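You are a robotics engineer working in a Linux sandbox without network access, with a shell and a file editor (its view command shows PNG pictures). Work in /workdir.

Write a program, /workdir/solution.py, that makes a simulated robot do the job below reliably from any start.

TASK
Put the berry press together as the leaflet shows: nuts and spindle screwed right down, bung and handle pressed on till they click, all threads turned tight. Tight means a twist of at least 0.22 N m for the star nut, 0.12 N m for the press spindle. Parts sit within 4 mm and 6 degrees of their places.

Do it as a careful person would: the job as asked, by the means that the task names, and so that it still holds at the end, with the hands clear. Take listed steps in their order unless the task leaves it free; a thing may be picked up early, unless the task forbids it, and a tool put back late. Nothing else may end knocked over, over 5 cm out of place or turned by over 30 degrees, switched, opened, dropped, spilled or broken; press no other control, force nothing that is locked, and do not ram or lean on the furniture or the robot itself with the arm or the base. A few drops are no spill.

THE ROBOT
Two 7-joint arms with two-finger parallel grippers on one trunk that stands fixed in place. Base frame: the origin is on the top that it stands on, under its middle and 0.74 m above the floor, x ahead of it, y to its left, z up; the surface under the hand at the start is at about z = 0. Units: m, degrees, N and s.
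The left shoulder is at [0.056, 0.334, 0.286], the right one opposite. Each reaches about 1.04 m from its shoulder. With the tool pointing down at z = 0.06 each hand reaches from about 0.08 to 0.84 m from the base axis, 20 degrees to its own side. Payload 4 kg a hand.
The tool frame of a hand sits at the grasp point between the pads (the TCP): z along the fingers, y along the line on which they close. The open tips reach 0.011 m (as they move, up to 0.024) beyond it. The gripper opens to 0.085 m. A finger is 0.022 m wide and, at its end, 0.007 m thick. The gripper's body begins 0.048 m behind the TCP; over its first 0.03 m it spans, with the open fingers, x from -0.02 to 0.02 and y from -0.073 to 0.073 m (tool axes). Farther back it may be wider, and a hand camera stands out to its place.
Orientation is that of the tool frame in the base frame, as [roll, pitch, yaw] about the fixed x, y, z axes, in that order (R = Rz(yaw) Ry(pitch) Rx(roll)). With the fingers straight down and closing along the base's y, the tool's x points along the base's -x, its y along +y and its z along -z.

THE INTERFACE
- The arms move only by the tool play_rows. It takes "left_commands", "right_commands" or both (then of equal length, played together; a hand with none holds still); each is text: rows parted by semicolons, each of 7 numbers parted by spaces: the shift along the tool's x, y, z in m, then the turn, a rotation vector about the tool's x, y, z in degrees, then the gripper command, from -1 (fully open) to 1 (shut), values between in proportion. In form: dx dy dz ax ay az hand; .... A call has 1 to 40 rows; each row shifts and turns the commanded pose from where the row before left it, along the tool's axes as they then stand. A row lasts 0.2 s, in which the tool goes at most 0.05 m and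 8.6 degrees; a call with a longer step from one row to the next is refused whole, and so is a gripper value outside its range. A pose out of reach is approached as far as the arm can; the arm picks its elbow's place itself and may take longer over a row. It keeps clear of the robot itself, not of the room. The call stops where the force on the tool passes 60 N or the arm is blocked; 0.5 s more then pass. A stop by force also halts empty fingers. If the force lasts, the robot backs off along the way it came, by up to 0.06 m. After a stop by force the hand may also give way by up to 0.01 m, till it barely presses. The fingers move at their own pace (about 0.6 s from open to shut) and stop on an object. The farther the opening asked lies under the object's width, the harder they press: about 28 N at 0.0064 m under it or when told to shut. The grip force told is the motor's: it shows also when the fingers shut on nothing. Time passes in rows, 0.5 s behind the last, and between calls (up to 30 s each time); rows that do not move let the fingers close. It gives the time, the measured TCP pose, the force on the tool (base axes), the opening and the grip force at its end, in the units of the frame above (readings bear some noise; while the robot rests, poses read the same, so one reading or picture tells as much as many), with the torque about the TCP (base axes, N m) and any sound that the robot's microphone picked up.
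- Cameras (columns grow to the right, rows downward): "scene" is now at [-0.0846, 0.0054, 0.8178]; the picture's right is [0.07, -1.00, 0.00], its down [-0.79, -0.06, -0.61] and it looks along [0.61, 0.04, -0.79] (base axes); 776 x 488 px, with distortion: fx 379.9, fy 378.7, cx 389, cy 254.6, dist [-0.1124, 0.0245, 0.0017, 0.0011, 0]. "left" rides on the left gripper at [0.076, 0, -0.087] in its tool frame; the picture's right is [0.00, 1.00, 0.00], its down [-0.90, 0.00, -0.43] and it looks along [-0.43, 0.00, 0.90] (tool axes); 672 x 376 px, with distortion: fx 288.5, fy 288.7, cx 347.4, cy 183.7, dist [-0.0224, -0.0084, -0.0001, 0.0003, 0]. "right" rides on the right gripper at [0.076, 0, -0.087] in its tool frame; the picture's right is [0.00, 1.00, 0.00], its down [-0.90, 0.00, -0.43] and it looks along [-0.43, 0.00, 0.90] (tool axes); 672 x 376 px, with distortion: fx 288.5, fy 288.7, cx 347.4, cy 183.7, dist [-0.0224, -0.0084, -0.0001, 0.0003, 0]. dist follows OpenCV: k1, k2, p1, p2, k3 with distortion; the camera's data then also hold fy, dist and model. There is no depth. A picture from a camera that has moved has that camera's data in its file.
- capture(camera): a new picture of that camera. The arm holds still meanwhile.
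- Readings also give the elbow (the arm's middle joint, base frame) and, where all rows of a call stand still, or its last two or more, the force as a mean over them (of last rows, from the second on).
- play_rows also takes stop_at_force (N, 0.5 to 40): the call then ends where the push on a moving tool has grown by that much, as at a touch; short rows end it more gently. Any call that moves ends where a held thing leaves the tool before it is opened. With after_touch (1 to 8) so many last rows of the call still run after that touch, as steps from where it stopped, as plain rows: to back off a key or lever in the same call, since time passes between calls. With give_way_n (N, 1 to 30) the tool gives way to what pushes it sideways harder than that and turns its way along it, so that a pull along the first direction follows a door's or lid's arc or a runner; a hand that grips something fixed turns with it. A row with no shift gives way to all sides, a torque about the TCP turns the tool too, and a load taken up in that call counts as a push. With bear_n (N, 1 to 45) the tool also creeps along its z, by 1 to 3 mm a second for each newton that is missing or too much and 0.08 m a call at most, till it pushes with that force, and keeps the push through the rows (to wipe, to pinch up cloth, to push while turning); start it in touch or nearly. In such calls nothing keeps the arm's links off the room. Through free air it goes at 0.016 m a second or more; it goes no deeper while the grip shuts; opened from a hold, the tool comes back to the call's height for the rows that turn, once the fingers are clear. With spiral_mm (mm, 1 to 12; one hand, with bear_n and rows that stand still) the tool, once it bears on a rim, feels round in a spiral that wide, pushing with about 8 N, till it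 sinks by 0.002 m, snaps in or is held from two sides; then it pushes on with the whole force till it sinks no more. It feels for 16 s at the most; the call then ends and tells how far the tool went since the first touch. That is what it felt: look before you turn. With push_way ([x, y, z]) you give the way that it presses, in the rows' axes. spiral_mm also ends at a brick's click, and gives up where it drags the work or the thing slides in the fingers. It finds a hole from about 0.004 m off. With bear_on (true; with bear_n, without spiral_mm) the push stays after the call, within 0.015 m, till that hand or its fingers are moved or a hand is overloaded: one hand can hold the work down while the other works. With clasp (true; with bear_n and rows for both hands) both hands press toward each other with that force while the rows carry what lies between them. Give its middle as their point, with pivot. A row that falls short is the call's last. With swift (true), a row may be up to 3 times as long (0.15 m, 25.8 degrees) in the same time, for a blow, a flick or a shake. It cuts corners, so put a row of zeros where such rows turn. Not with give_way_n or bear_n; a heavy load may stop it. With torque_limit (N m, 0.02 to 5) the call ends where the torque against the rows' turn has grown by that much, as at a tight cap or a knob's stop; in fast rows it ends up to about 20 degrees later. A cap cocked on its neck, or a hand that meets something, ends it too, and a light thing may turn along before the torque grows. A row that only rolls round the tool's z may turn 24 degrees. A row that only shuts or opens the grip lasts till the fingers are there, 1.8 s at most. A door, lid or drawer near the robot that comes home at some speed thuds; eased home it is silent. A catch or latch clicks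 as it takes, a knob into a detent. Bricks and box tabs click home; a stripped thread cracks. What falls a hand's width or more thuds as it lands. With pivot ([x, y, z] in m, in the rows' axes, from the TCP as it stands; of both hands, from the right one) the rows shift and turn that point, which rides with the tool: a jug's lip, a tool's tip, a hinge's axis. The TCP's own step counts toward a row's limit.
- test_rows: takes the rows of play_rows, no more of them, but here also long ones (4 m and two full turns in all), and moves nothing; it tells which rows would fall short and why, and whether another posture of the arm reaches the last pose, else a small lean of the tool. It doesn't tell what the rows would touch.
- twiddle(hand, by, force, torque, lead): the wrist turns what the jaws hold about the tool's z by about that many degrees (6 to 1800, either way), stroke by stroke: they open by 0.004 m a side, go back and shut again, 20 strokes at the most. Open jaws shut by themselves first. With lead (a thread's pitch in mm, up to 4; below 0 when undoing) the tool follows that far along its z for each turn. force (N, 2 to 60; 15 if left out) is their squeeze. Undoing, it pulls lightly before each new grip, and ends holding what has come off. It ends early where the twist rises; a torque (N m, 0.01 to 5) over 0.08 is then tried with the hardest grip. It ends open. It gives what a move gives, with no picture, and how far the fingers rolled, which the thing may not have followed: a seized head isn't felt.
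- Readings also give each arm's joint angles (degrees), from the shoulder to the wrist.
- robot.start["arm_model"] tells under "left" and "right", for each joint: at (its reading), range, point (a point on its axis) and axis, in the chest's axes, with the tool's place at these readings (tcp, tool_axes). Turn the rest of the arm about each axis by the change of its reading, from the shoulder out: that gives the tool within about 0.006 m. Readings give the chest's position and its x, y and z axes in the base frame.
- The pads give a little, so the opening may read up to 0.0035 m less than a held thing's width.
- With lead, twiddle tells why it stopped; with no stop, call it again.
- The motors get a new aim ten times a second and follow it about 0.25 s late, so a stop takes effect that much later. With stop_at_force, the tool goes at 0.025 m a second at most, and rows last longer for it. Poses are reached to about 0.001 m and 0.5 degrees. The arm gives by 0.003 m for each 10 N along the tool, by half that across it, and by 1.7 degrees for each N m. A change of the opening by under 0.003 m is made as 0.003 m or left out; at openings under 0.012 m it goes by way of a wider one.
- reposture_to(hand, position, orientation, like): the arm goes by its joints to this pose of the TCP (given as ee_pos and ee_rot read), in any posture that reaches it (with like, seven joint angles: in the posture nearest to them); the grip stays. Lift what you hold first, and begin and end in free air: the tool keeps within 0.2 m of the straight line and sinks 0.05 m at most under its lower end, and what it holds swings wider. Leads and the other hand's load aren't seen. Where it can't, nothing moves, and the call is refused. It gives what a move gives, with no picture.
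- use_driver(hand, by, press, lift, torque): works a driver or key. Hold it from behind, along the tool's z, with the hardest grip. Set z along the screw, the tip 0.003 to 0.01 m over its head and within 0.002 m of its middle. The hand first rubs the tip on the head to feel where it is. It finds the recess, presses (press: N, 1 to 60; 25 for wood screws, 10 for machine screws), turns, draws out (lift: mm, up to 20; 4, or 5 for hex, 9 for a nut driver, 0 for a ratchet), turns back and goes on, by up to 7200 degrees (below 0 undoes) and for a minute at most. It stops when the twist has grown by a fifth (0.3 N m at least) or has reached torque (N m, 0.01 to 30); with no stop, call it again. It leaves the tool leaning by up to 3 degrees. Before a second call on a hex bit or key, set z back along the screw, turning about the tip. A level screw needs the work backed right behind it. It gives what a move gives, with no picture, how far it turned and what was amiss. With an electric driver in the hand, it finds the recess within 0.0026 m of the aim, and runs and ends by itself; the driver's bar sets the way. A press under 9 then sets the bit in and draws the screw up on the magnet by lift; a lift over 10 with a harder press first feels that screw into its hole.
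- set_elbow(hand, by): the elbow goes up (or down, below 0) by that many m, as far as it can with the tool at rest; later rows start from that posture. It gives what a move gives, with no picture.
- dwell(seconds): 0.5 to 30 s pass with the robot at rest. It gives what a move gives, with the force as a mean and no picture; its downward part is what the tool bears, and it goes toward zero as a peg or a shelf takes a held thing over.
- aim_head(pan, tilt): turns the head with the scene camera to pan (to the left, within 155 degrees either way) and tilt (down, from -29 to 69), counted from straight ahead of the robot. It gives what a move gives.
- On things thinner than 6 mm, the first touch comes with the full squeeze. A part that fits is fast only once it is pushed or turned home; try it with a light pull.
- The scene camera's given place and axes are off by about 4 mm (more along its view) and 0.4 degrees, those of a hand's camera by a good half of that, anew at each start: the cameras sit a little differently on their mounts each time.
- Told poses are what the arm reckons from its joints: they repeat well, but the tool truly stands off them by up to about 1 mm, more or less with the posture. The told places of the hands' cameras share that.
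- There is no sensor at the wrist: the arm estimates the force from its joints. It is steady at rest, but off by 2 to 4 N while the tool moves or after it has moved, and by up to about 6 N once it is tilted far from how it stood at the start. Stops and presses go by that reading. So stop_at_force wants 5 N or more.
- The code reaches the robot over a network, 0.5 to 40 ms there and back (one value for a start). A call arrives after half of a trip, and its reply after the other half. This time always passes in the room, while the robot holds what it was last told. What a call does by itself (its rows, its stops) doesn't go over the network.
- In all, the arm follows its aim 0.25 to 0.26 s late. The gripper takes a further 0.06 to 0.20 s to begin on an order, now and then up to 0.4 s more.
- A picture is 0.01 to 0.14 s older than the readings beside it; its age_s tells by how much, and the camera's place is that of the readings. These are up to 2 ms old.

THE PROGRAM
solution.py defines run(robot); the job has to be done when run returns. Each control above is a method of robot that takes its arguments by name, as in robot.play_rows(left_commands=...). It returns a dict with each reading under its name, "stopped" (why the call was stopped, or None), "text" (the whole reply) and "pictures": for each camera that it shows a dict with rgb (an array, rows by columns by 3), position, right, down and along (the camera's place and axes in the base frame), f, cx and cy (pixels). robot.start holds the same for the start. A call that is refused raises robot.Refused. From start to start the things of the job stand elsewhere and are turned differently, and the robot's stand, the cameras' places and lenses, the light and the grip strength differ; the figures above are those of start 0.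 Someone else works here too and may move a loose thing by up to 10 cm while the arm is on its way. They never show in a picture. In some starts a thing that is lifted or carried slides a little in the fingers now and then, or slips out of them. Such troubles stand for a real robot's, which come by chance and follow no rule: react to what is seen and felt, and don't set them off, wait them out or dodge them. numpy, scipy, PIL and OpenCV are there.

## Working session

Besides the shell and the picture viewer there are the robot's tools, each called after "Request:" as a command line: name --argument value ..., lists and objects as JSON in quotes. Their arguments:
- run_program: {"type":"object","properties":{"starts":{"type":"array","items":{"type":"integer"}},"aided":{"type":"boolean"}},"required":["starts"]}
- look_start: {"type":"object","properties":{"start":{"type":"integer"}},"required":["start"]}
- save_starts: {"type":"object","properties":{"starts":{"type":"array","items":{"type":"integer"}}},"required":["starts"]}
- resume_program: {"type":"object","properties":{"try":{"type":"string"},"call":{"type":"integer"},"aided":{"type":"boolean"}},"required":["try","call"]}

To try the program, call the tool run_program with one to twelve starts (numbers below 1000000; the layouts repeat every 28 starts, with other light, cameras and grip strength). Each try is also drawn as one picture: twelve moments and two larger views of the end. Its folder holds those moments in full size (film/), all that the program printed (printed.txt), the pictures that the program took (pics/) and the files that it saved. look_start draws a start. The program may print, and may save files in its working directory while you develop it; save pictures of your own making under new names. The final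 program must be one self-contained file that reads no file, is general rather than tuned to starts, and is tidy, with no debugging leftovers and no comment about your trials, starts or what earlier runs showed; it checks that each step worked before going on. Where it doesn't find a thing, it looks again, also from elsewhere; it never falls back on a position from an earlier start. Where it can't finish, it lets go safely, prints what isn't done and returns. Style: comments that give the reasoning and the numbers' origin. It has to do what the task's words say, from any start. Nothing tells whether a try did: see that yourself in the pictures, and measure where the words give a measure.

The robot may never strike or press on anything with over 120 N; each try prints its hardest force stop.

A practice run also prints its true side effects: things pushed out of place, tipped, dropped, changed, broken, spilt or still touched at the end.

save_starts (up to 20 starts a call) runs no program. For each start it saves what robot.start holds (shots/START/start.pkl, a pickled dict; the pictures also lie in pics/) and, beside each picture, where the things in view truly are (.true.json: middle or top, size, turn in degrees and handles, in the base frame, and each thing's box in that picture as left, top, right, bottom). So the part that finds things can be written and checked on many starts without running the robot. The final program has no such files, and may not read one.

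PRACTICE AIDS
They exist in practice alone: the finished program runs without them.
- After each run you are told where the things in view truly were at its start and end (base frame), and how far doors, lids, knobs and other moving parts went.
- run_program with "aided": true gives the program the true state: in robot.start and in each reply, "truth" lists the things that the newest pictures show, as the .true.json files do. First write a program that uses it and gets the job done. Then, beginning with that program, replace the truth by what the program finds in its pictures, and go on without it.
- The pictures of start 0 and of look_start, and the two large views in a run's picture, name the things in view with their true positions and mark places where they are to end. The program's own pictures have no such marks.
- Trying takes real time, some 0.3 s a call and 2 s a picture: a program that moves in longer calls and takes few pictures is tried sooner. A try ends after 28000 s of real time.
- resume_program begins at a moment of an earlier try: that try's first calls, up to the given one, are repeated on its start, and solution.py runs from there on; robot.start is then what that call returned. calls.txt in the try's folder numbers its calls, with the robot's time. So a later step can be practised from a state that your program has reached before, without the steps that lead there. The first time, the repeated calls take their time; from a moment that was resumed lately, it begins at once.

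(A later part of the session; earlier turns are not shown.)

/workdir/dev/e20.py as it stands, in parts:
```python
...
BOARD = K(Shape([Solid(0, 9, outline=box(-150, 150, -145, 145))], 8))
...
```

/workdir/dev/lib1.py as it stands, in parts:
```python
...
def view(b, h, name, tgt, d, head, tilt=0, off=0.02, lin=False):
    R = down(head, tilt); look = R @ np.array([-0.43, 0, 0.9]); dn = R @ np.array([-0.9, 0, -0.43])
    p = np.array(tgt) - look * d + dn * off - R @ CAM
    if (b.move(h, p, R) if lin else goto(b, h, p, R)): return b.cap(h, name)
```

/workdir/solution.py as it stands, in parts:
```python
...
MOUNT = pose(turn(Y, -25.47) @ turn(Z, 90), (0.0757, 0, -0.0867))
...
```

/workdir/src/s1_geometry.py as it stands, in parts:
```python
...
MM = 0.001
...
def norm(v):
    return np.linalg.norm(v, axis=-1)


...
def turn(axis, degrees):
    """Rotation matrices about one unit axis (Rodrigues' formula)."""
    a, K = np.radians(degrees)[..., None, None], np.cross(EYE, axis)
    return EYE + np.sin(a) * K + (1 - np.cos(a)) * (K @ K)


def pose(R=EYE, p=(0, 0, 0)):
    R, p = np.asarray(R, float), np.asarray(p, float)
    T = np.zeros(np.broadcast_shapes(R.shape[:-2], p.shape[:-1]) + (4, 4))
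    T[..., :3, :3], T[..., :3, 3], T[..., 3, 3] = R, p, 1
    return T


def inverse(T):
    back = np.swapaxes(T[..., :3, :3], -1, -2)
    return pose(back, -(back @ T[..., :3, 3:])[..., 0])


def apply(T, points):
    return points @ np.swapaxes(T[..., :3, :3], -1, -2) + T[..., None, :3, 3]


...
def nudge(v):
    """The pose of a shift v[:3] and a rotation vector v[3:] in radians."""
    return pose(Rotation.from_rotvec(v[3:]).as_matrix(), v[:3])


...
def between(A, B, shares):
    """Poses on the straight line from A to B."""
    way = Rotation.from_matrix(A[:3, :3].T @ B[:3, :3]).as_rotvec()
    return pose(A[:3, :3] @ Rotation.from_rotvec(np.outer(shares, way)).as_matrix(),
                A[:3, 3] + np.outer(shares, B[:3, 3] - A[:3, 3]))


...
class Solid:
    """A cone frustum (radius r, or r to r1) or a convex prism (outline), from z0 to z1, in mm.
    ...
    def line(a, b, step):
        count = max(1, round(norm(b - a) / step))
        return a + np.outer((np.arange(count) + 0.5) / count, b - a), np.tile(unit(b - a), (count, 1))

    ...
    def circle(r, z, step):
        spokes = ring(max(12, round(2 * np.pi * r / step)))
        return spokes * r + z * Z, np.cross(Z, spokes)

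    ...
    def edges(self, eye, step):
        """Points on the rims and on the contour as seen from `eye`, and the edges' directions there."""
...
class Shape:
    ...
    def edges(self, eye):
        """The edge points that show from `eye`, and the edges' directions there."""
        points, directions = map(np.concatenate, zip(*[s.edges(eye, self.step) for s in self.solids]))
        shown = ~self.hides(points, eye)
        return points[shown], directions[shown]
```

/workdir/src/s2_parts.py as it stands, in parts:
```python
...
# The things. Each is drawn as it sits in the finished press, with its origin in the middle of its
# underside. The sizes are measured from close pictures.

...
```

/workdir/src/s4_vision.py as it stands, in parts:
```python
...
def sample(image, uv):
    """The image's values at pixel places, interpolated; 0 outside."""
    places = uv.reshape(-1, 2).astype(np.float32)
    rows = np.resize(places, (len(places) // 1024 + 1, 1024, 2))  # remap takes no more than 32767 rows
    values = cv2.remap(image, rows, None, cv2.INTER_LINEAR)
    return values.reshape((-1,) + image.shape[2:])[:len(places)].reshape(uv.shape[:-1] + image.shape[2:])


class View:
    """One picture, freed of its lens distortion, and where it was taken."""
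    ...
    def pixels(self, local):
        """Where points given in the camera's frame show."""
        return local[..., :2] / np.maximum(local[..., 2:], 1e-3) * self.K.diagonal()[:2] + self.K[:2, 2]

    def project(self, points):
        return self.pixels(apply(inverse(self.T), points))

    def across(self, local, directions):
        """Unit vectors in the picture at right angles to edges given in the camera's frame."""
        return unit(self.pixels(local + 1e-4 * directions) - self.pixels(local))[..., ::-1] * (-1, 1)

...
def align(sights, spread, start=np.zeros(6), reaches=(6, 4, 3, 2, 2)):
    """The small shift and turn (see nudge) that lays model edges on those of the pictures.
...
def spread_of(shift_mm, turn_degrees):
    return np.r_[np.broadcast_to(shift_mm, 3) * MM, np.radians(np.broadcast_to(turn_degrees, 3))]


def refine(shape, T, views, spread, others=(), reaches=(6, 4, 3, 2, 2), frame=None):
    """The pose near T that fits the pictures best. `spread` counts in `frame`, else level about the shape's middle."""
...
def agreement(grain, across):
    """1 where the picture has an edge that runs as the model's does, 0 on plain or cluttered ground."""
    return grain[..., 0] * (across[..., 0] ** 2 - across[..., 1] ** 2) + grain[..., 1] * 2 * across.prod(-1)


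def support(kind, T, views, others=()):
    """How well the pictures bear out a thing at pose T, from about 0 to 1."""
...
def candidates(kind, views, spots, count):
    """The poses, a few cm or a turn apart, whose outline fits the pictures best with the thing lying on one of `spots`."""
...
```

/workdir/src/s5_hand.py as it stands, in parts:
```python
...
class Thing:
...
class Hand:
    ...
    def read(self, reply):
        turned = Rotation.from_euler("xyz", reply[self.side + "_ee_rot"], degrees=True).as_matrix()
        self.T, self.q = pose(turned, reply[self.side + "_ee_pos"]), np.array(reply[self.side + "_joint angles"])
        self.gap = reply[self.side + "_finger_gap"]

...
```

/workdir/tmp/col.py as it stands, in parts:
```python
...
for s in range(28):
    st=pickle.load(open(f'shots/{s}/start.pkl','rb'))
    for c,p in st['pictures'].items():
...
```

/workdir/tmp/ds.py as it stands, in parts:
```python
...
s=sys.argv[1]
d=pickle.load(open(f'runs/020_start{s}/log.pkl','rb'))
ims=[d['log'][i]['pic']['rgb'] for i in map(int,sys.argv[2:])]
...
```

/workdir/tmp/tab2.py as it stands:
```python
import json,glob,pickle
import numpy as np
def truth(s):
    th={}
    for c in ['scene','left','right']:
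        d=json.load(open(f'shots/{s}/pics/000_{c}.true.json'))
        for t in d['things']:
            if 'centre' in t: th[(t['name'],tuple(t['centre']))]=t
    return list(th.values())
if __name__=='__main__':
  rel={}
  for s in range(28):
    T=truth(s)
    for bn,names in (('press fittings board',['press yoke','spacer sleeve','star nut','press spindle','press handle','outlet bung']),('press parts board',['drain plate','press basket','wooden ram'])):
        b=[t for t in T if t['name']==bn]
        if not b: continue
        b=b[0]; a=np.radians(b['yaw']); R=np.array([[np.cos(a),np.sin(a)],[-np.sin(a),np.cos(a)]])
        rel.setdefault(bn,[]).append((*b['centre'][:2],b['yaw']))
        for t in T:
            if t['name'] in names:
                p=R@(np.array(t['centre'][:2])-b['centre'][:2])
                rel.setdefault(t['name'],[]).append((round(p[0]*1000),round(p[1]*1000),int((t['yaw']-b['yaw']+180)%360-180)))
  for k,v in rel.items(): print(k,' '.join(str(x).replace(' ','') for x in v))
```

View /workdir/tmp/a.png

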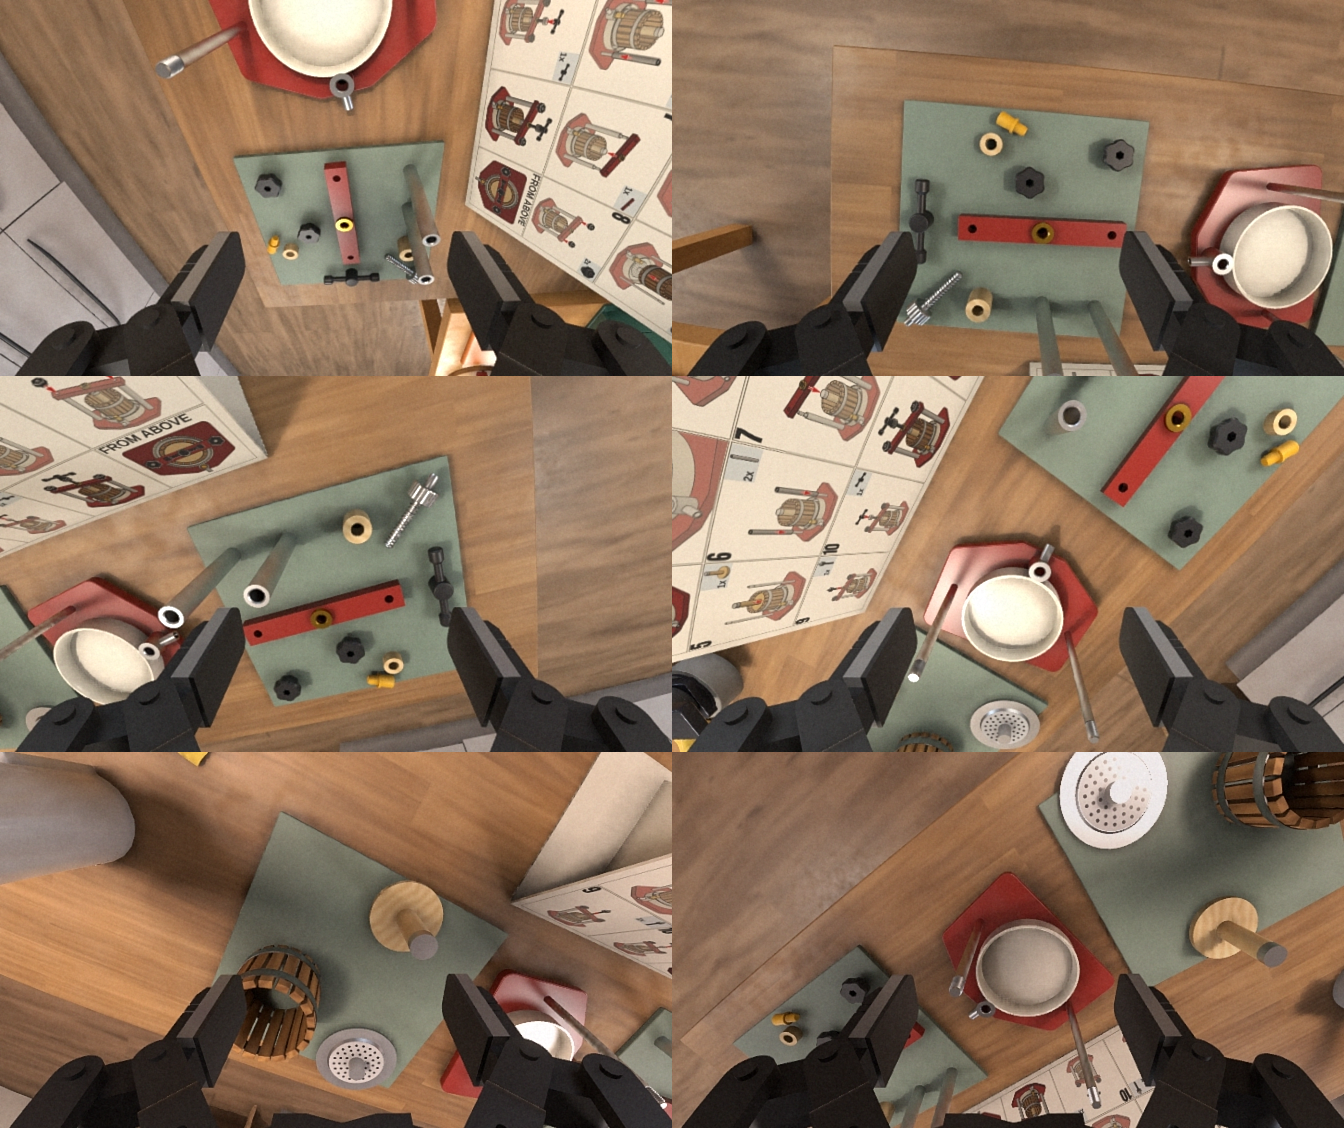

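```bash
cd /workdir && cat > tmp/v0.py <<'E'
import sys,pickle,time,glob; sys.path.insert(0,'tmp')
exec(''.join(open(f).read() for f in sorted(glob.glob('src/s[1-9]*.py'))))
from tab2 import truth
np.set_printoptions(linewidth=200,suppress=True,precision=2)
class FH:
    def __init__(s,side): s.side=side; s.mount=MOUNT
def mkview(h,pic,T,gap):
    h.T=T; h.gap=gap; return View(pic,h)
def load(s):
    d=pickle.load(open(f'runs/020_start{s}/log.pkl','rb')); H={k:FH(k) for k in('left','right')}
    V=[mkview(H[e['side']],e['pic'],e['tool'],e['gap']) for e in d['log']]
    return d,H,V
def startviews(s):
    st=pickle.load(open(f'shots/{s}/start.pkl','rb')); V=[View(st['pictures']['scene'])]
    for k in('left','right'):
        T=pose(Rotation.from_euler('xyz',st[k+'_ee_rot'],degrees=True).as_matrix(),st[k+'_ee_pos'])
        V.append(mkview(FH(k),st['pictures'][k],T,st[k+'_finger_gap']))
    return V
def draw(view,items,scale=2,crop=None,others=()):
    im=cv2.resize(view.rgb[...,::-1],None,fx=scale,fy=scale,interpolation=cv2.INTER_CUBIC)
    for k,(shape,T) in enumerate(items):
        P,D=view.edges(shape,T,others)
        for u,v in (view.project(apply(T,P))+.5)*scale-.5: cv2.circle(im,(int(round(u)),int(round(v))),1,[(0,255,0),(255,255,0),(255,0,255),(0,255,255)][k%4],-1)
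    if crop is not None:
        c,r=crop; u,v=((view.project(c[None])[0]+.5)*scale).astype(int); r=int(r*scale)
        im=cv2.copyMakeBorder(im,2000,2000,2000,2000,0)[v+2000-r:v+2000+r,u+2000-r:u+2000+r]
    return im
def sheet(ims,cols,out='tmp/a.png'):
    H=max(i.shape[0] for i in ims); W=max(i.shape[1] for i in ims)
    ims=[cv2.copyMakeBorder(i,0,H-i.shape[0],0,W-i.shape[1],0) for i in ims]
    while len(ims)%cols: ims.append(np.zeros_like(ims[0]))
    cv2.imwrite(out,np.vstack([np.hstack(ims[i:i+cols]) for i in range(0,len(ims),cols)]))
def yaw(T): return math.degrees(math.atan2(T[1,0],T[0,0]))
E
cat > tmp/v1.py <<'E'
exec(open('tmp/v0.py').read())
def grid(kind,lo=(0.1,-.5),hi=(.95,.5)):
    g=np.mgrid[lo[0]:hi[0]:kind.grain,lo[1]:hi[1]:kind.grain].reshape(2,-1).T
    return np.c_[g,np.zeros(len(g))]
for s in map(int,sys.argv[1:]):
    V=startviews(s); tr={t['name']:t for t in truth(s)}
    for kind,names in ((BASE,['berry press base']),(LEAFLET,['berry press leaflet']),(BOARD,['press parts board','press fittings board'])):
        t0=time.time(); C=candidates(kind,V,grid(kind),6); t1=time.time(); out=[]
        for T in C:
            T=refine(kind.shape,T,V,spread_of((10,10,1),(.2,.2,5)),reaches=(10,6,4,2))
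            m=apply(T,kind.shape.middle)[0]; e=min([norm(m[:2]-tr[n]['centre'][:2]) for n in names if n in tr])
            out.append(f'{support(kind,T,V):.2f}/{e*1e3:.0f}')
        print(s,names[0][6:16],f'{t1-t0:.1f}s {time.time()-t1:.1f}s',*out)
E
python tmp/v1.py 0 1 2
```

```text
0 press base 1.4s 0.9s 0.51/8 0.50/7 0.29/32 0.39/8 0.34/13 0.28/30
0 press leaf 1.3s 0.2s 0.59/7 0.47/35 0.41/109 0.36/73 0.45/6 0.47/25
0 parts boar 0.6s 0.1s 0.42/7 0.47/2 0.47/8 0.52/1 0.31/3 0.40/5
1 press base 1.2s 1.0s 0.48/9 0.31/34 0.37/14 0.36/11 0.27/33 0.19/23
1 press leaf 1.2s 0.3s 0.54/6 0.38/40 0.39/68 0.20/29 0.28/10 0.24/841
1 parts boar 0.4s 0.1s 0.38/8 0.43/2 0.45/6 0.40/11 0.34/0 0.27/15
2 press base 1.1s 1.0s 0.55/6 0.55/6 0.36/31 0.37/7 0.37/7 0.40/29
2 press leaf 1.0s 0.2s 0.56/5 0.60/5 0.39/55 0.35/80 0.29/43 0.24/81
2 parts boar 0.4s 0.1s 0.46/4 0.43/3 0.50/1 0.39/7 0.27/88 0.46/3
```

```bash
cd /workdir && cat >> src/s4_vision.py <<'E'


def pad_edges():
    """The edges of the open pads that their own camera sees, in the tool frame (measured from its pictures)."""
    lines = [((8.9, 43.7, 12), (8.9, 48.7, 12)), ((7.2, 42.7, 12), (-6.8, 42.7, 12)),
             ((-10.6, 42.7, 2), (-10.6, 42.7, -21)), ((11, 44.7, -25.3), (11, 48.7, -25.3)),
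             ((11, 49.7, 2), (11, 49.7, -23))]
    found = [Solid.line(*(np.array(ends) * (1, side, 1) * MM), 1.2 * MM) for ends in lines for side in (1, -1)]
    return [np.concatenate(part) for part in zip(*found)]


def fit_mount(views, things=()):
    """Where a hand's camera truly sits: by the open pads in its pictures, and by things whose places are known."""
    mount, (points, directions) = views[0].hand.mount, pad_edges()
    A, start = inverse(MOUNT), np.zeros(6)
    if things:
        change = inverse(mount) @ MOUNT
        start = np.r_[change[:3, 3], Rotation.from_matrix(change[:3, :3]).as_rotvec()]
    points, directions = apply(A, points), directions @ A[:3, :3].T
    if not things:  # the camera may be some mm off, which is more than the edges lie apart
        shifts = np.mgrid[-5:5.1:0.5, -5:5.1:0.5, -4:4.1:2].reshape(3, -1).T * MM
        grain = sum(sample(view.grain(1), view.pixels(points + shifts[:, None])) for view in views)
        start[:3] = shifts[agreement(grain, views[0].across(points, directions)).sum(1).argmax()]
    sights = [(view, np.eye(4), points[k::len(views)], directions[k::len(views)]) for k, view in enumerate(views)]
    for view, thing in itertools.product(views, things):
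        points, directions = view.edges(thing.shape, thing.T)
        B = A @ inverse(view.tool) @ thing.T
        sights.append((view, np.eye(4), apply(B, points), directions @ B[:3, :3].T))
    return MOUNT @ inverse(nudge(align(sights, spread_of(2, 0.25), start, (3, 2, 2))))
E
cat > tmp/v2.py <<'E'
exec(open('tmp/v0.py').read())
def grid(kind,lo=(0.1,-.5),hi=(.95,.5)):
    g=np.mgrid[lo[0]:hi[0]:kind.grain,lo[1]:hi[1]:kind.grain].reshape(2,-1).T
    return np.c_[g,np.zeros(len(g))]
def mv(m):
    c=inverse(MOUNT)@m; return np.r_[c[:3,3]*1e3,Rotation.from_matrix(c[:3,:3]).as_rotvec(degrees=True)]
ims=[]
for s in map(int,sys.argv[1:]):
    d,H,V=load(s); tr={t['name']:t for t in d['truth']}
    for k,h in H.items():
        h.mount=fit_mount([v for v in V if v.hand is h]); print(s,k,mv(h.mount))
    b=Thing('base',BASE); t=tr['berry press base']; R=turn(Z,t['yaw']); T0=pose(R,np.r_[t['centre'][:2],0]+R@[0,.019,0])
    VB=V[3:6]+V[9:]
    b.T=refine(BASE.shape,T0,VB,spread_of((5,5,1),(.1,.1,3)))
    for it in range(4):
        print(' base',(inverse(T0)@b.T)[:3,3]*1e3,yaw(b.T)-t['yaw'],support(BASE,b.T,VB))
        for k,h in H.items():
            h.mount=fit_mount([v for v in V if v.hand is h],[b]); 
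        b.T=refine(BASE.shape,b.T,VB,spread_of((5,5,1),(.1,.1,3)),reaches=(3,2))
    for k,h in H.items(): print(s,k,mv(h.mount))
    ims+=[draw(v,[(BASE.shape,b.T)],2.5,(b.T[:3,3]+Z*.04,120)) for v in VB]
sheet(ims[:6],3)
E
python tmp/v2.py 1 2 6
```

```text
1 left [ 3.06  3.14  1.88 -0.06  0.12 -0.05]
1 right [ 2.74  2.51  2.44 -0.04  0.06 -0.02]
 base [ 0.19 -0.5  -0.09] 0.4158001435847325 0.4855590081888981
 base [-0.13 -0.33  0.16] 0.26871476188242127 0.679350989389179
 base [-0.13 -0.31  0.17] 0.23532165644843417 0.684165135670884
 base [-0.13 -0.31  0.19] 0.23013435925670933 0.6833098146575335
1 left [ 0.57 -1.35  2.67 -0.27  0.15  0.12]
1 right [ 1.13  2.05 -1.47 -0.03  0.23  0.18]
2 left [ 0.3   1.3  -1.23 -0.04 -0.03 -0.08]
2 right [ 2.97  2.16 -0.33 -0.07  0.05 -0.09]
 base [-0.48 -0.15 -1.59] 0.043403588683105454 0.5850427771882284
 base [-0.41 -0.19 -1.43] 0.21766538286914283 0.6362379052980407
 base [-0.41 -0.12 -1.19] 0.22891311131513703 0.63661381936961
 base [-0.41 -0.1  -0.94] 0.2461408758471606 0.6359892709752203
2 left [ 0.25  1.15 -0.73 -0.04 -0.04 -0.16]
2 right [ 1.19  1.29 -4.21 -0.33  0.19 -0.21]
6 left [-0.21  1.17 -2.97 -0.05 -0.04 -0.06]
6 right [ 0.91 -2.5   1.84  0.06  0.03 -0.01]
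 base [-0.3  -0.34 -2.88] 0.6294634988544487 0.6356663152624955
 base [-0.26 -0.39 -2.78] 0.6426168908078012 0.655615269051061
 base [-0.26 -0.38 -2.68] 0.6418162266800209 0.6559043358699486
 base [-0.26 -0.37 -2.59] 0.6393486578035095 0.6552512323378468
6 left [-0.1   0.89 -2.48 -0.14 -0.13 -0.15]
6 right [ 0.94 -3.23  2.77 -0.13  0.01 -0.03]
```

View /workdir/tmp/a.png

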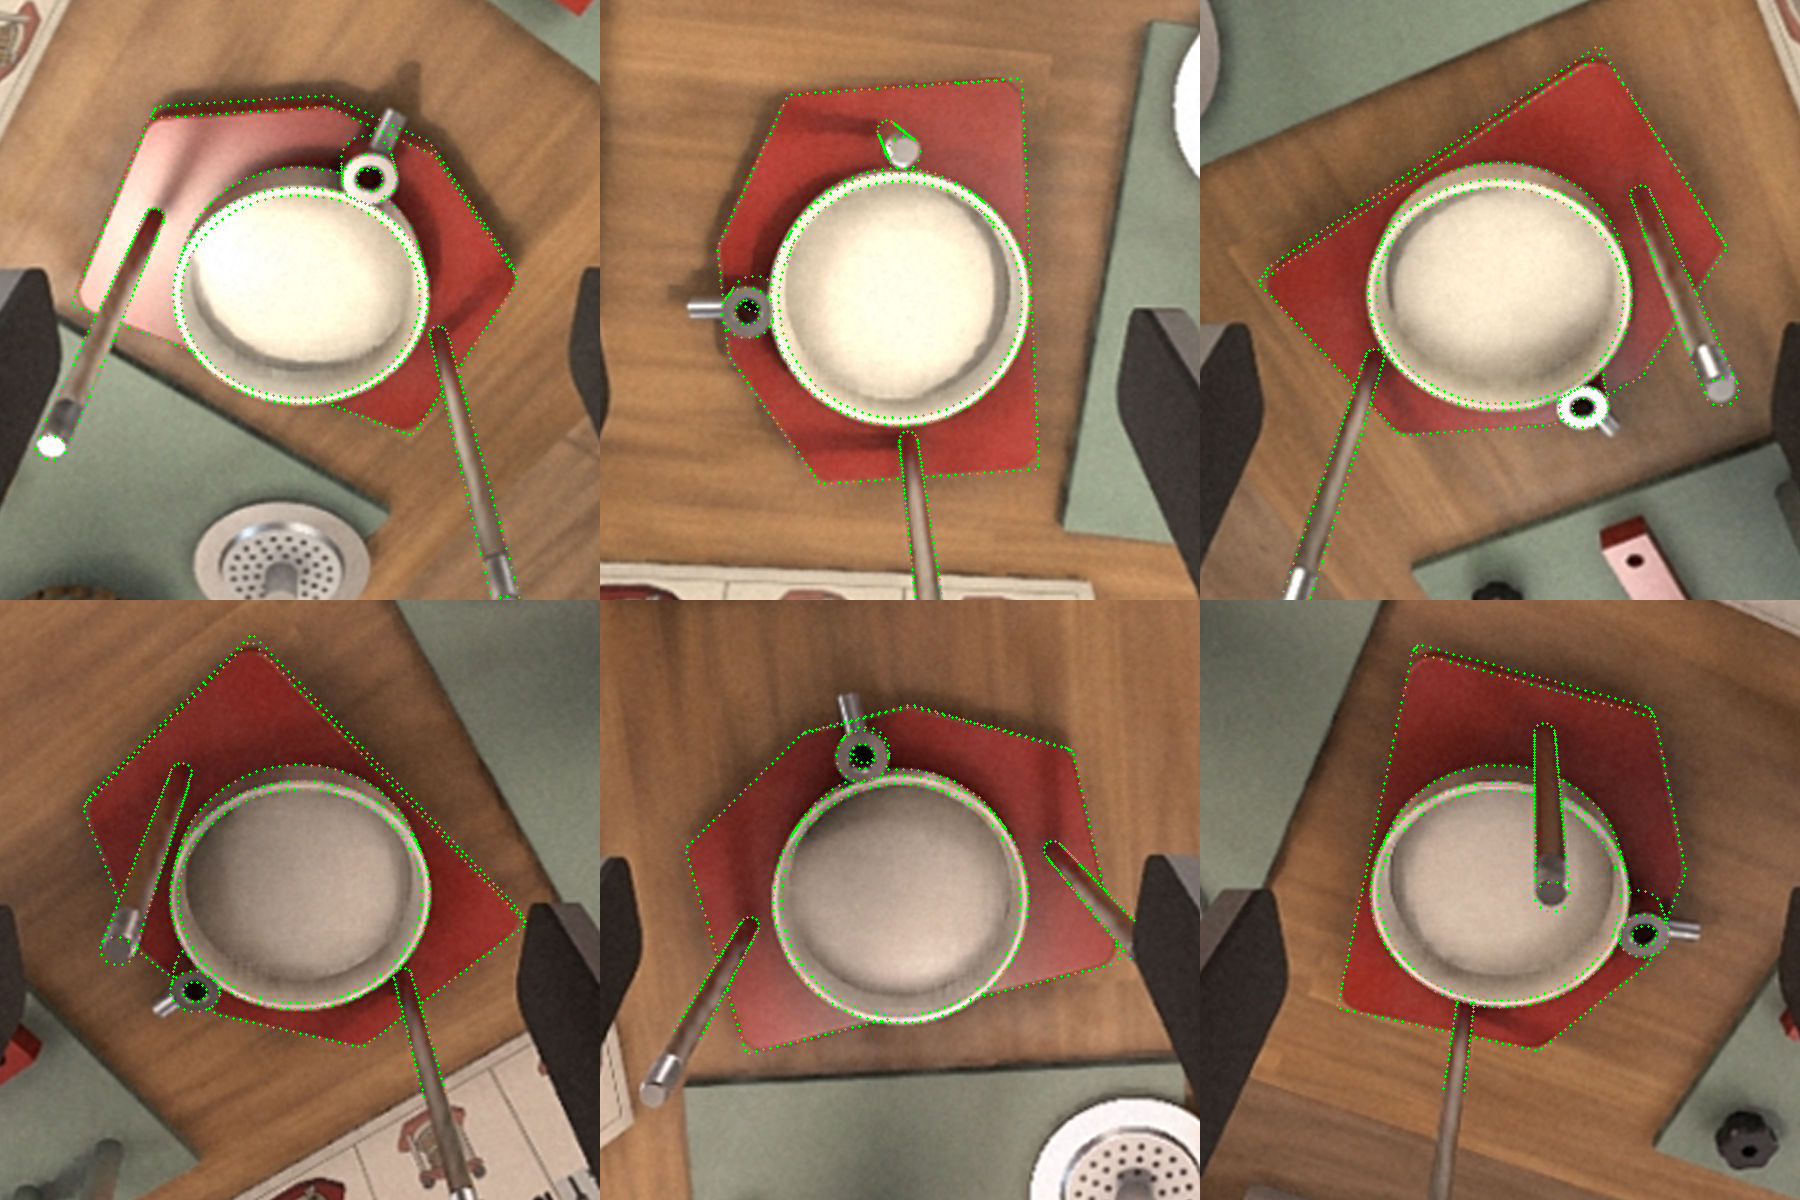

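```bash
cd /workdir && cat > tmp/v3.py <<'E'
exec(open('tmp/v0.py').read())
def mv(m):
    c=inverse(MOUNT)@m; return np.r_[c[:3,3]*1e3,Rotation.from_matrix(c[:3,:3]).as_rotvec(degrees=True)]
ims=[]
for s in map(int,sys.argv[1:]):
    d,H,V=load(s)
    for k,h in H.items():
        VV=[v for v in V if v.hand is h]
        h.mount=fit_mount(VV); print(s,k,mv(h.mount),VV[0].tool[:3,3],mv(inverse(VV[0].tool)@View(d['log'][V.index(VV[0])]['pic']).T),d['log'][0]['gap'])
        im=cv2.resize(np.mean([v.tone for v in VV],0).astype(np.uint8)[...,::-1],None,fx=2.5,fy=2.5,interpolation=cv2.INTER_CUBIC)
        for u,v in (VV[0].pixels(apply(inverse(h.mount),pad_edges()[0]))+.5)*2.5-.5: cv2.circle(im,(int(round(u)),int(round(v))),1,(0,255,0),-1)
        ims.append(im[500:,300:1450])
sheet(ims[:4],1)
E
python tmp/v3.py 1 2 6 21 24 26
```

```text
1 left [ 3.06  3.14  1.88 -0.06  0.12 -0.05] [0.55 0.11 0.28] [-0.45 -0.56 -0.39 -0.03  0.1  -0.01] 0.085
1 right [ 2.74  2.51  2.44 -0.04  0.06 -0.02] [ 0.22 -0.1   0.24] [-0.17 -0.1  -0.11 -0.04 -0.01 -0.04] 0.085
2 left [ 0.3   1.3  -1.23 -0.04 -0.03 -0.08] [0.45 0.25 0.24] [-0.13 -0.12  0.75 -0.1  -0.1  -0.02] 0.0851
2 right [ 2.97  2.16 -0.33 -0.07  0.05 -0.09] [ 0.48 -0.17  0.24] [ 0.23 -0.31 -0.31 -0.1   0.1   0.02] 0.0851
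6 left [-0.21  1.17 -2.97 -0.05 -0.04 -0.06] [0.59 0.13 0.24] [-0.26 -0.15 -0.02  0.02  0.04 -0.01] 0.0853
6 right [ 0.91 -2.5   1.84  0.06  0.03 -0.01] [ 0.24 -0.09  0.24] [ 0.11  0.19 -0.05 -0.03  0.   -0.06] 0.0853
21 left [-0.96 -1.62 -0.36  0.05  0.02  0.1 ] [0.37 0.35 0.24] [ 0.31 -0.65  0.12 -0.12 -0.01 -0.07] 0.0853
21 right [ 1.12 -1.37 -2.73  0.01 -0.01 -0.11] [ 0.37 -0.17  0.24] [-0.21  0.21 -0.41 -0.06  0.01 -0.02] 0.0853
24 left [-0.72 -0.9  -5.4  -0.03  0.01  0.06] [0.64 0.24 0.24] [ 0.12  0.53  0.47 -0.12 -0.1   0.07] 0.0852
24 right [-1.49 -1.63 -3.45  0.01  0.02  0.14] [ 0.38 -0.23  0.24] [-0.34  0.57 -0.16  0.03 -0.11 -0.01] 0.0852
26 left [ 0.81 -0.18 -0.93 -0.02  0.02 -0.02] [0.66 0.2  0.24] [-0.04 -0.41  0.08  0.13 -0.09  0.02] 0.0853
26 right [ 3.43  1.53  4.51  0.01  0.05 -0.12] [ 0.28 -0.09  0.26] [-0.17  0.24 -0.03 -0.04 -0.08  0.06] 0.0853
```

View /workdir/tmp/a.png

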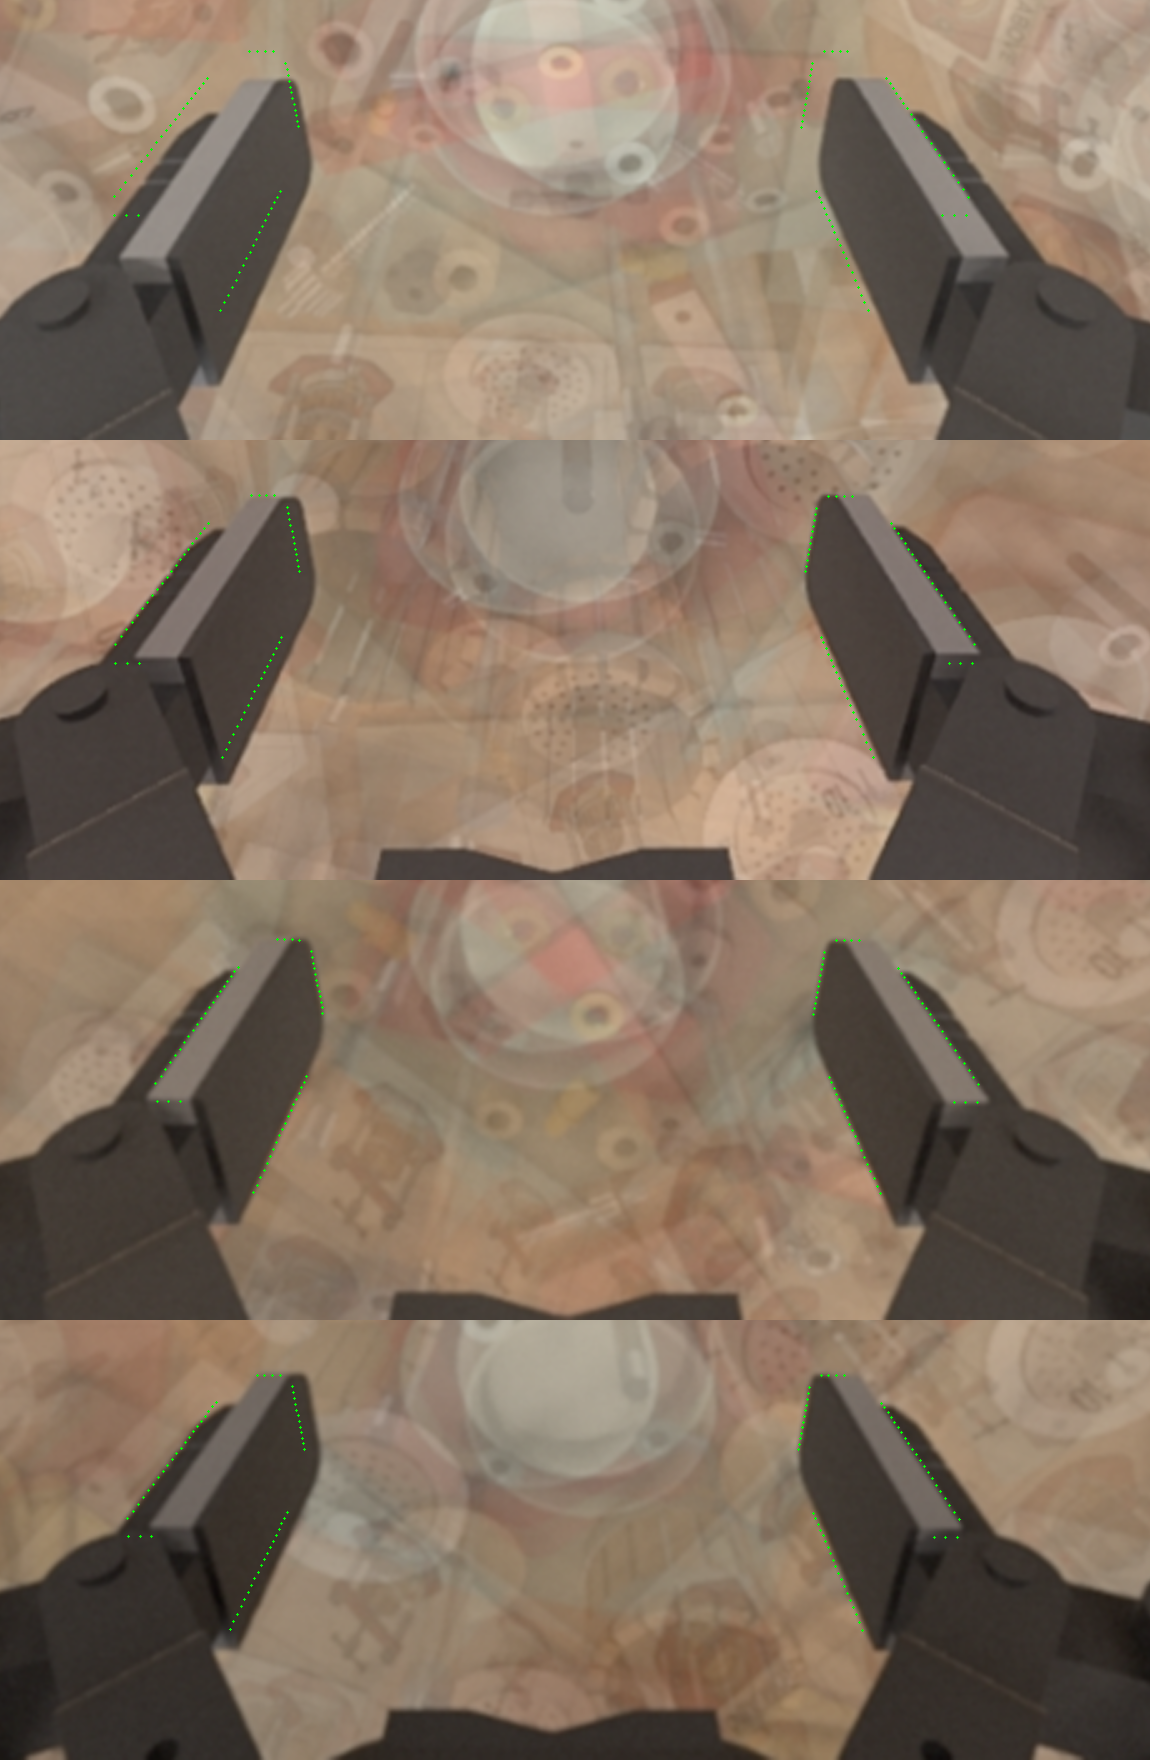

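```bash
cd /workdir && python - <<'E'
import re
s=open('src/s4_vision.py').read()
old=s[s.index("        grain = sum(sample(view.grain(1), view.pixels(points"):s.index("    sights = [(view, np.eye(4), points[k::")]
new='''        uv, across = views[0].pixels(points + shifts[:, None]), views[0].across(points, directions)
        slope = norm(sum(sample(view.tone, uv + across) - sample(view.tone, uv - across) for view in views)) / len(views)
        start[:3] = shifts[(slope / (slope + 20)).sum(1).argmax()]
'''
s=s.replace(old,new).replace("points[k::len(views)], directions[k::len(views)]) for k, view in enumerate(views)]","points, directions) for view in views]")
open('src/s4_vision.py','w').write(s)
E
python tmp/v3.py 1 2 6 21 24 26 | cut -c1-50; cat > tmp/v4.py <<'E'
exec(open('tmp/v0.py').read())
def mv(m):
    c=inverse(MOUNT)@m; return np.r_[c[:3,3]*1e3,Rotation.from_matrix(c[:3,:3]).as_rotvec(degrees=True)]
d,H,V=load(1)
for e,v in zip(d['log'],V): print(e['side'],mv(inverse(v.tool)@View(e['pic']).T), e['pic']['position'],v.tool[:3,3]*1e3)
E
python tmp/v4.py; python tmp/v2.py 1 2 6
```

```text
1 left [ 0.56 -1.    2.94  0.03  0.1   0.1 ] [0.55
1 right [ 1.3   2.13 -1.28  0.03  0.16  0.2 ] [ 0.
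2 left [ 0.28  1.39 -1.31 -0.   -0.05 -0.15] [0.45
2 right [ 1.56  1.75 -4.33 -0.06  0.07 -0.09] [ 0.
6 left [-0.23  1.25 -3.07 -0.02 -0.06 -0.12] [0.59
6 right [ 0.95 -2.53  1.88  0.05  0.02  0.  ] [ 0.
21 left [-1.02 -1.62 -0.35  0.05  0.07  0.15] [0.3
21 right [ 1.07 -1.31 -2.8   0.04 -0.02 -0.18] [ 0
24 left [-0.8  -0.89 -5.54 -0.04  0.05  0.08] [0.6
24 right [0.38 0.5  2.09 0.01 0.1  0.06] [ 0.38 -0
26 left [ 0.24  0.19  0.37  0.05  0.01 -0.1 ] [0.6
26 right [ 2.23  0.87  1.54 -0.03  0.08  0.02] [ 0
left [-0.45 -0.56 -0.39 -0.03  0.1  -0.01] [0.48 0.05 0.35] [552.4 110.6 279.1]
left [ 0.61 -0.47  0.29 -0.05 -0.03  0.01] [0.83 0.21 0.37] [791.3 241.  261. ]
left [-0.22  0.22  0.47 -0.04  0.01  0.02] [0.66 0.44 0.33] [690.5 380.  237.6]
left [ 0.08  0.64  0.45  0.01 -0.05 -0.03] [0.56 0.26 0.36] [550.7 188.8 266.4]
left [ 0.38 -0.49  0.46 -0.08  0.05 -0.05] [0.61 0.   0.4 ] [572.7  29.7 290.8]
left [-0.36 -0.37  0.35 -0.02  0.07  0.01] [ 0.35 -0.    0.36] [411.4  23.2 266.3]
right [-0.17 -0.1  -0.11 -0.04 -0.01 -0.04] [ 0.15 -0.07  0.33] [220.5 -97.1 237.5]
right [ 0.36 -0.66 -0.23  0.01 -0.01 -0.03] [0.43 0.03 0.33] [393.  -34.4 238.3]
right [-0.18 -0.62 -0.4  -0.06  0.08 -0.02] [ 0.48 -0.26  0.33] [ 424.7 -214.9  237.9]
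right [ 0.04 -0.81 -0.1  -0.04  0.02 -0.04] [ 0.56 -0.13  0.36] [550.6 -56.5 266.4]
right [ 0.18 -0.53 -0.2   0.    0.   -0.02] [0.61 0.13 0.4 ] [572.3 102.2 290.5]
right [ 0.17 -0.14 -0.13  0.   -0.03  0.  ] [0.35 0.13 0.36] [412.  108.9 266.5]
1 left [ 0.56 -1.    2.94  0.03  0.1   0.1 ]
1 right [ 1.3   2.13 -1.28  0.03  0.16  0.2 ]
 base [-0.12 -0.48 -1.64] 0.13167699529932975 0.6377702018474368
 base [-0.2  -0.36 -1.28] 0.1993490379462628 0.6769379819132706
 base [-0.21 -0.33 -1.03] 0.21260708476557966 0.676744346246872
 base [-0.2  -0.32 -0.82] 0.2111946870303143 0.6780897830933093
1 left [ 0.46 -1.43  3.13 -0.23  0.17  0.13]
1 right [ 1.12  2.12 -1.24  0.03  0.24  0.19]
2 left [ 0.28  1.39 -1.31 -0.   -0.05 -0.15]
2 right [ 1.56  1.75 -4.33 -0.06  0.07 -0.09]
 base [-0.64 -0.16 -1.54] 0.1949446009633533 0.5837121282320983
 base [-0.44 -0.1  -1.06] 0.23287127723584433 0.6353723489519263
 base [-0.41 -0.09 -0.7 ] 0.23957957692199727 0.6368541508466431
 base [-0.41 -0.09 -0.44] 0.24823067847053437 0.6375202600565403
2 left [ 0.25  1.33 -1.24 -0.04 -0.04 -0.16]
2 right [ 1.21  1.22 -4.25 -0.37  0.18 -0.21]
6 left [-0.23  1.25 -3.07 -0.02 -0.06 -0.12]
6 right [ 0.95 -2.53  1.88  0.05  0.02  0.  ]
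 base [-0.31 -0.36 -2.94] 0.6265194072163922 0.6380871007632787
 base [-0.28 -0.38 -2.52] 0.6262331842495428 0.6530406132210391
 base [-0.27 -0.37 -2.23] 0.6217384382742921 0.6549322512980899
 base [-0.27 -0.36 -2.04] 0.6279314300821852 0.6560473425289938
6 left [-0.1   1.02 -2.96 -0.15 -0.13 -0.14]
6 right [ 0.93 -2.79  2.03 -0.1   0.01 -0.02]
```

```bash
cd /workdir && cat > tmp/v5.py <<'E'
exec(open('tmp/v0.py').read())
for s in (1,2,6,21,24,26):
  for variant in (0,1,2):
    d,H,V=load(s); tr={t['name']:t for t in d['truth']}
    for e,v in zip(d['log'],V):
        B=View(e['pic']).T@inverse(MOUNT)
        v.tool=[v.tool,B,between(v.tool,B,[.5])[0]][variant]
    for k,h in H.items(): h.mount=fit_mount([v for v in V if v.hand is h])
    b=Thing('base',BASE); t=tr['berry press base']; R=turn(Z,t['yaw']); T0=pose(R,np.r_[t['centre'][:2],0]+R@[0,.019,0])
    VB=V[3:6]+V[9:]
    b.T=refine(BASE.shape,T0,VB,spread_of((5,5,1),(.1,.1,3)))
    for it in range(2):
        for k,h in H.items(): h.mount=fit_mount([v for v in VB if v.hand is h],[b]); 
        b.T=refine(BASE.shape,b.T,VB,spread_of((5,5,1),(.1,.1,3)),reaches=(3,2))
    r=np.array([(refine(BASE.shape,b.T,[v],spread_of((5,5,2),(.01,.01,.01)),reaches=(3,2))-b.T)[:3,3]*1e3 for v in VB])
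    print(s,variant,r.std(0),b.T[2,3]*1e3)
E
python tmp/v5.py
```

```text
1 0 [0.42 0.33 0.35] -1.0336051894458826
1 1 [0.32 0.43 0.53] -0.9924952905812773
1 2 [0.35 0.36 0.43] -0.9959949361287301
2 0 [0.3  0.5  0.36] -0.9383392767846888
2 1 [0.29 0.52 0.28] -0.7384442530513902
2 2 [0.28 0.47 0.29] -0.8231389002545803
6 0 [0.44 0.53 0.24] -2.3194091020808107
6 1 [0.4  0.42 0.18] -2.0418593370103015
6 2 [0.41 0.47 0.21] -2.190769181822025
21 0 [0.66 0.41 0.3 ] -1.6739383175487648
21 1 [0.52 0.34 0.27] -1.7357013796426983
21 2 [0.6  0.37 0.25] -1.7160030759129918
24 0 [0.72 0.43 0.46] -1.8643285446668516
24 1 [0.81 0.33 0.37] -1.4068426154235785
24 2 [0.76 0.38 0.39] -1.6259761507723958
26 0 [0.7  1.15 0.44] -1.2503125714002779
26 1 [0.7  0.88 1.13] -1.5996574149614862
26 2 [0.74 1.15 0.55] -1.4248404535507908
```

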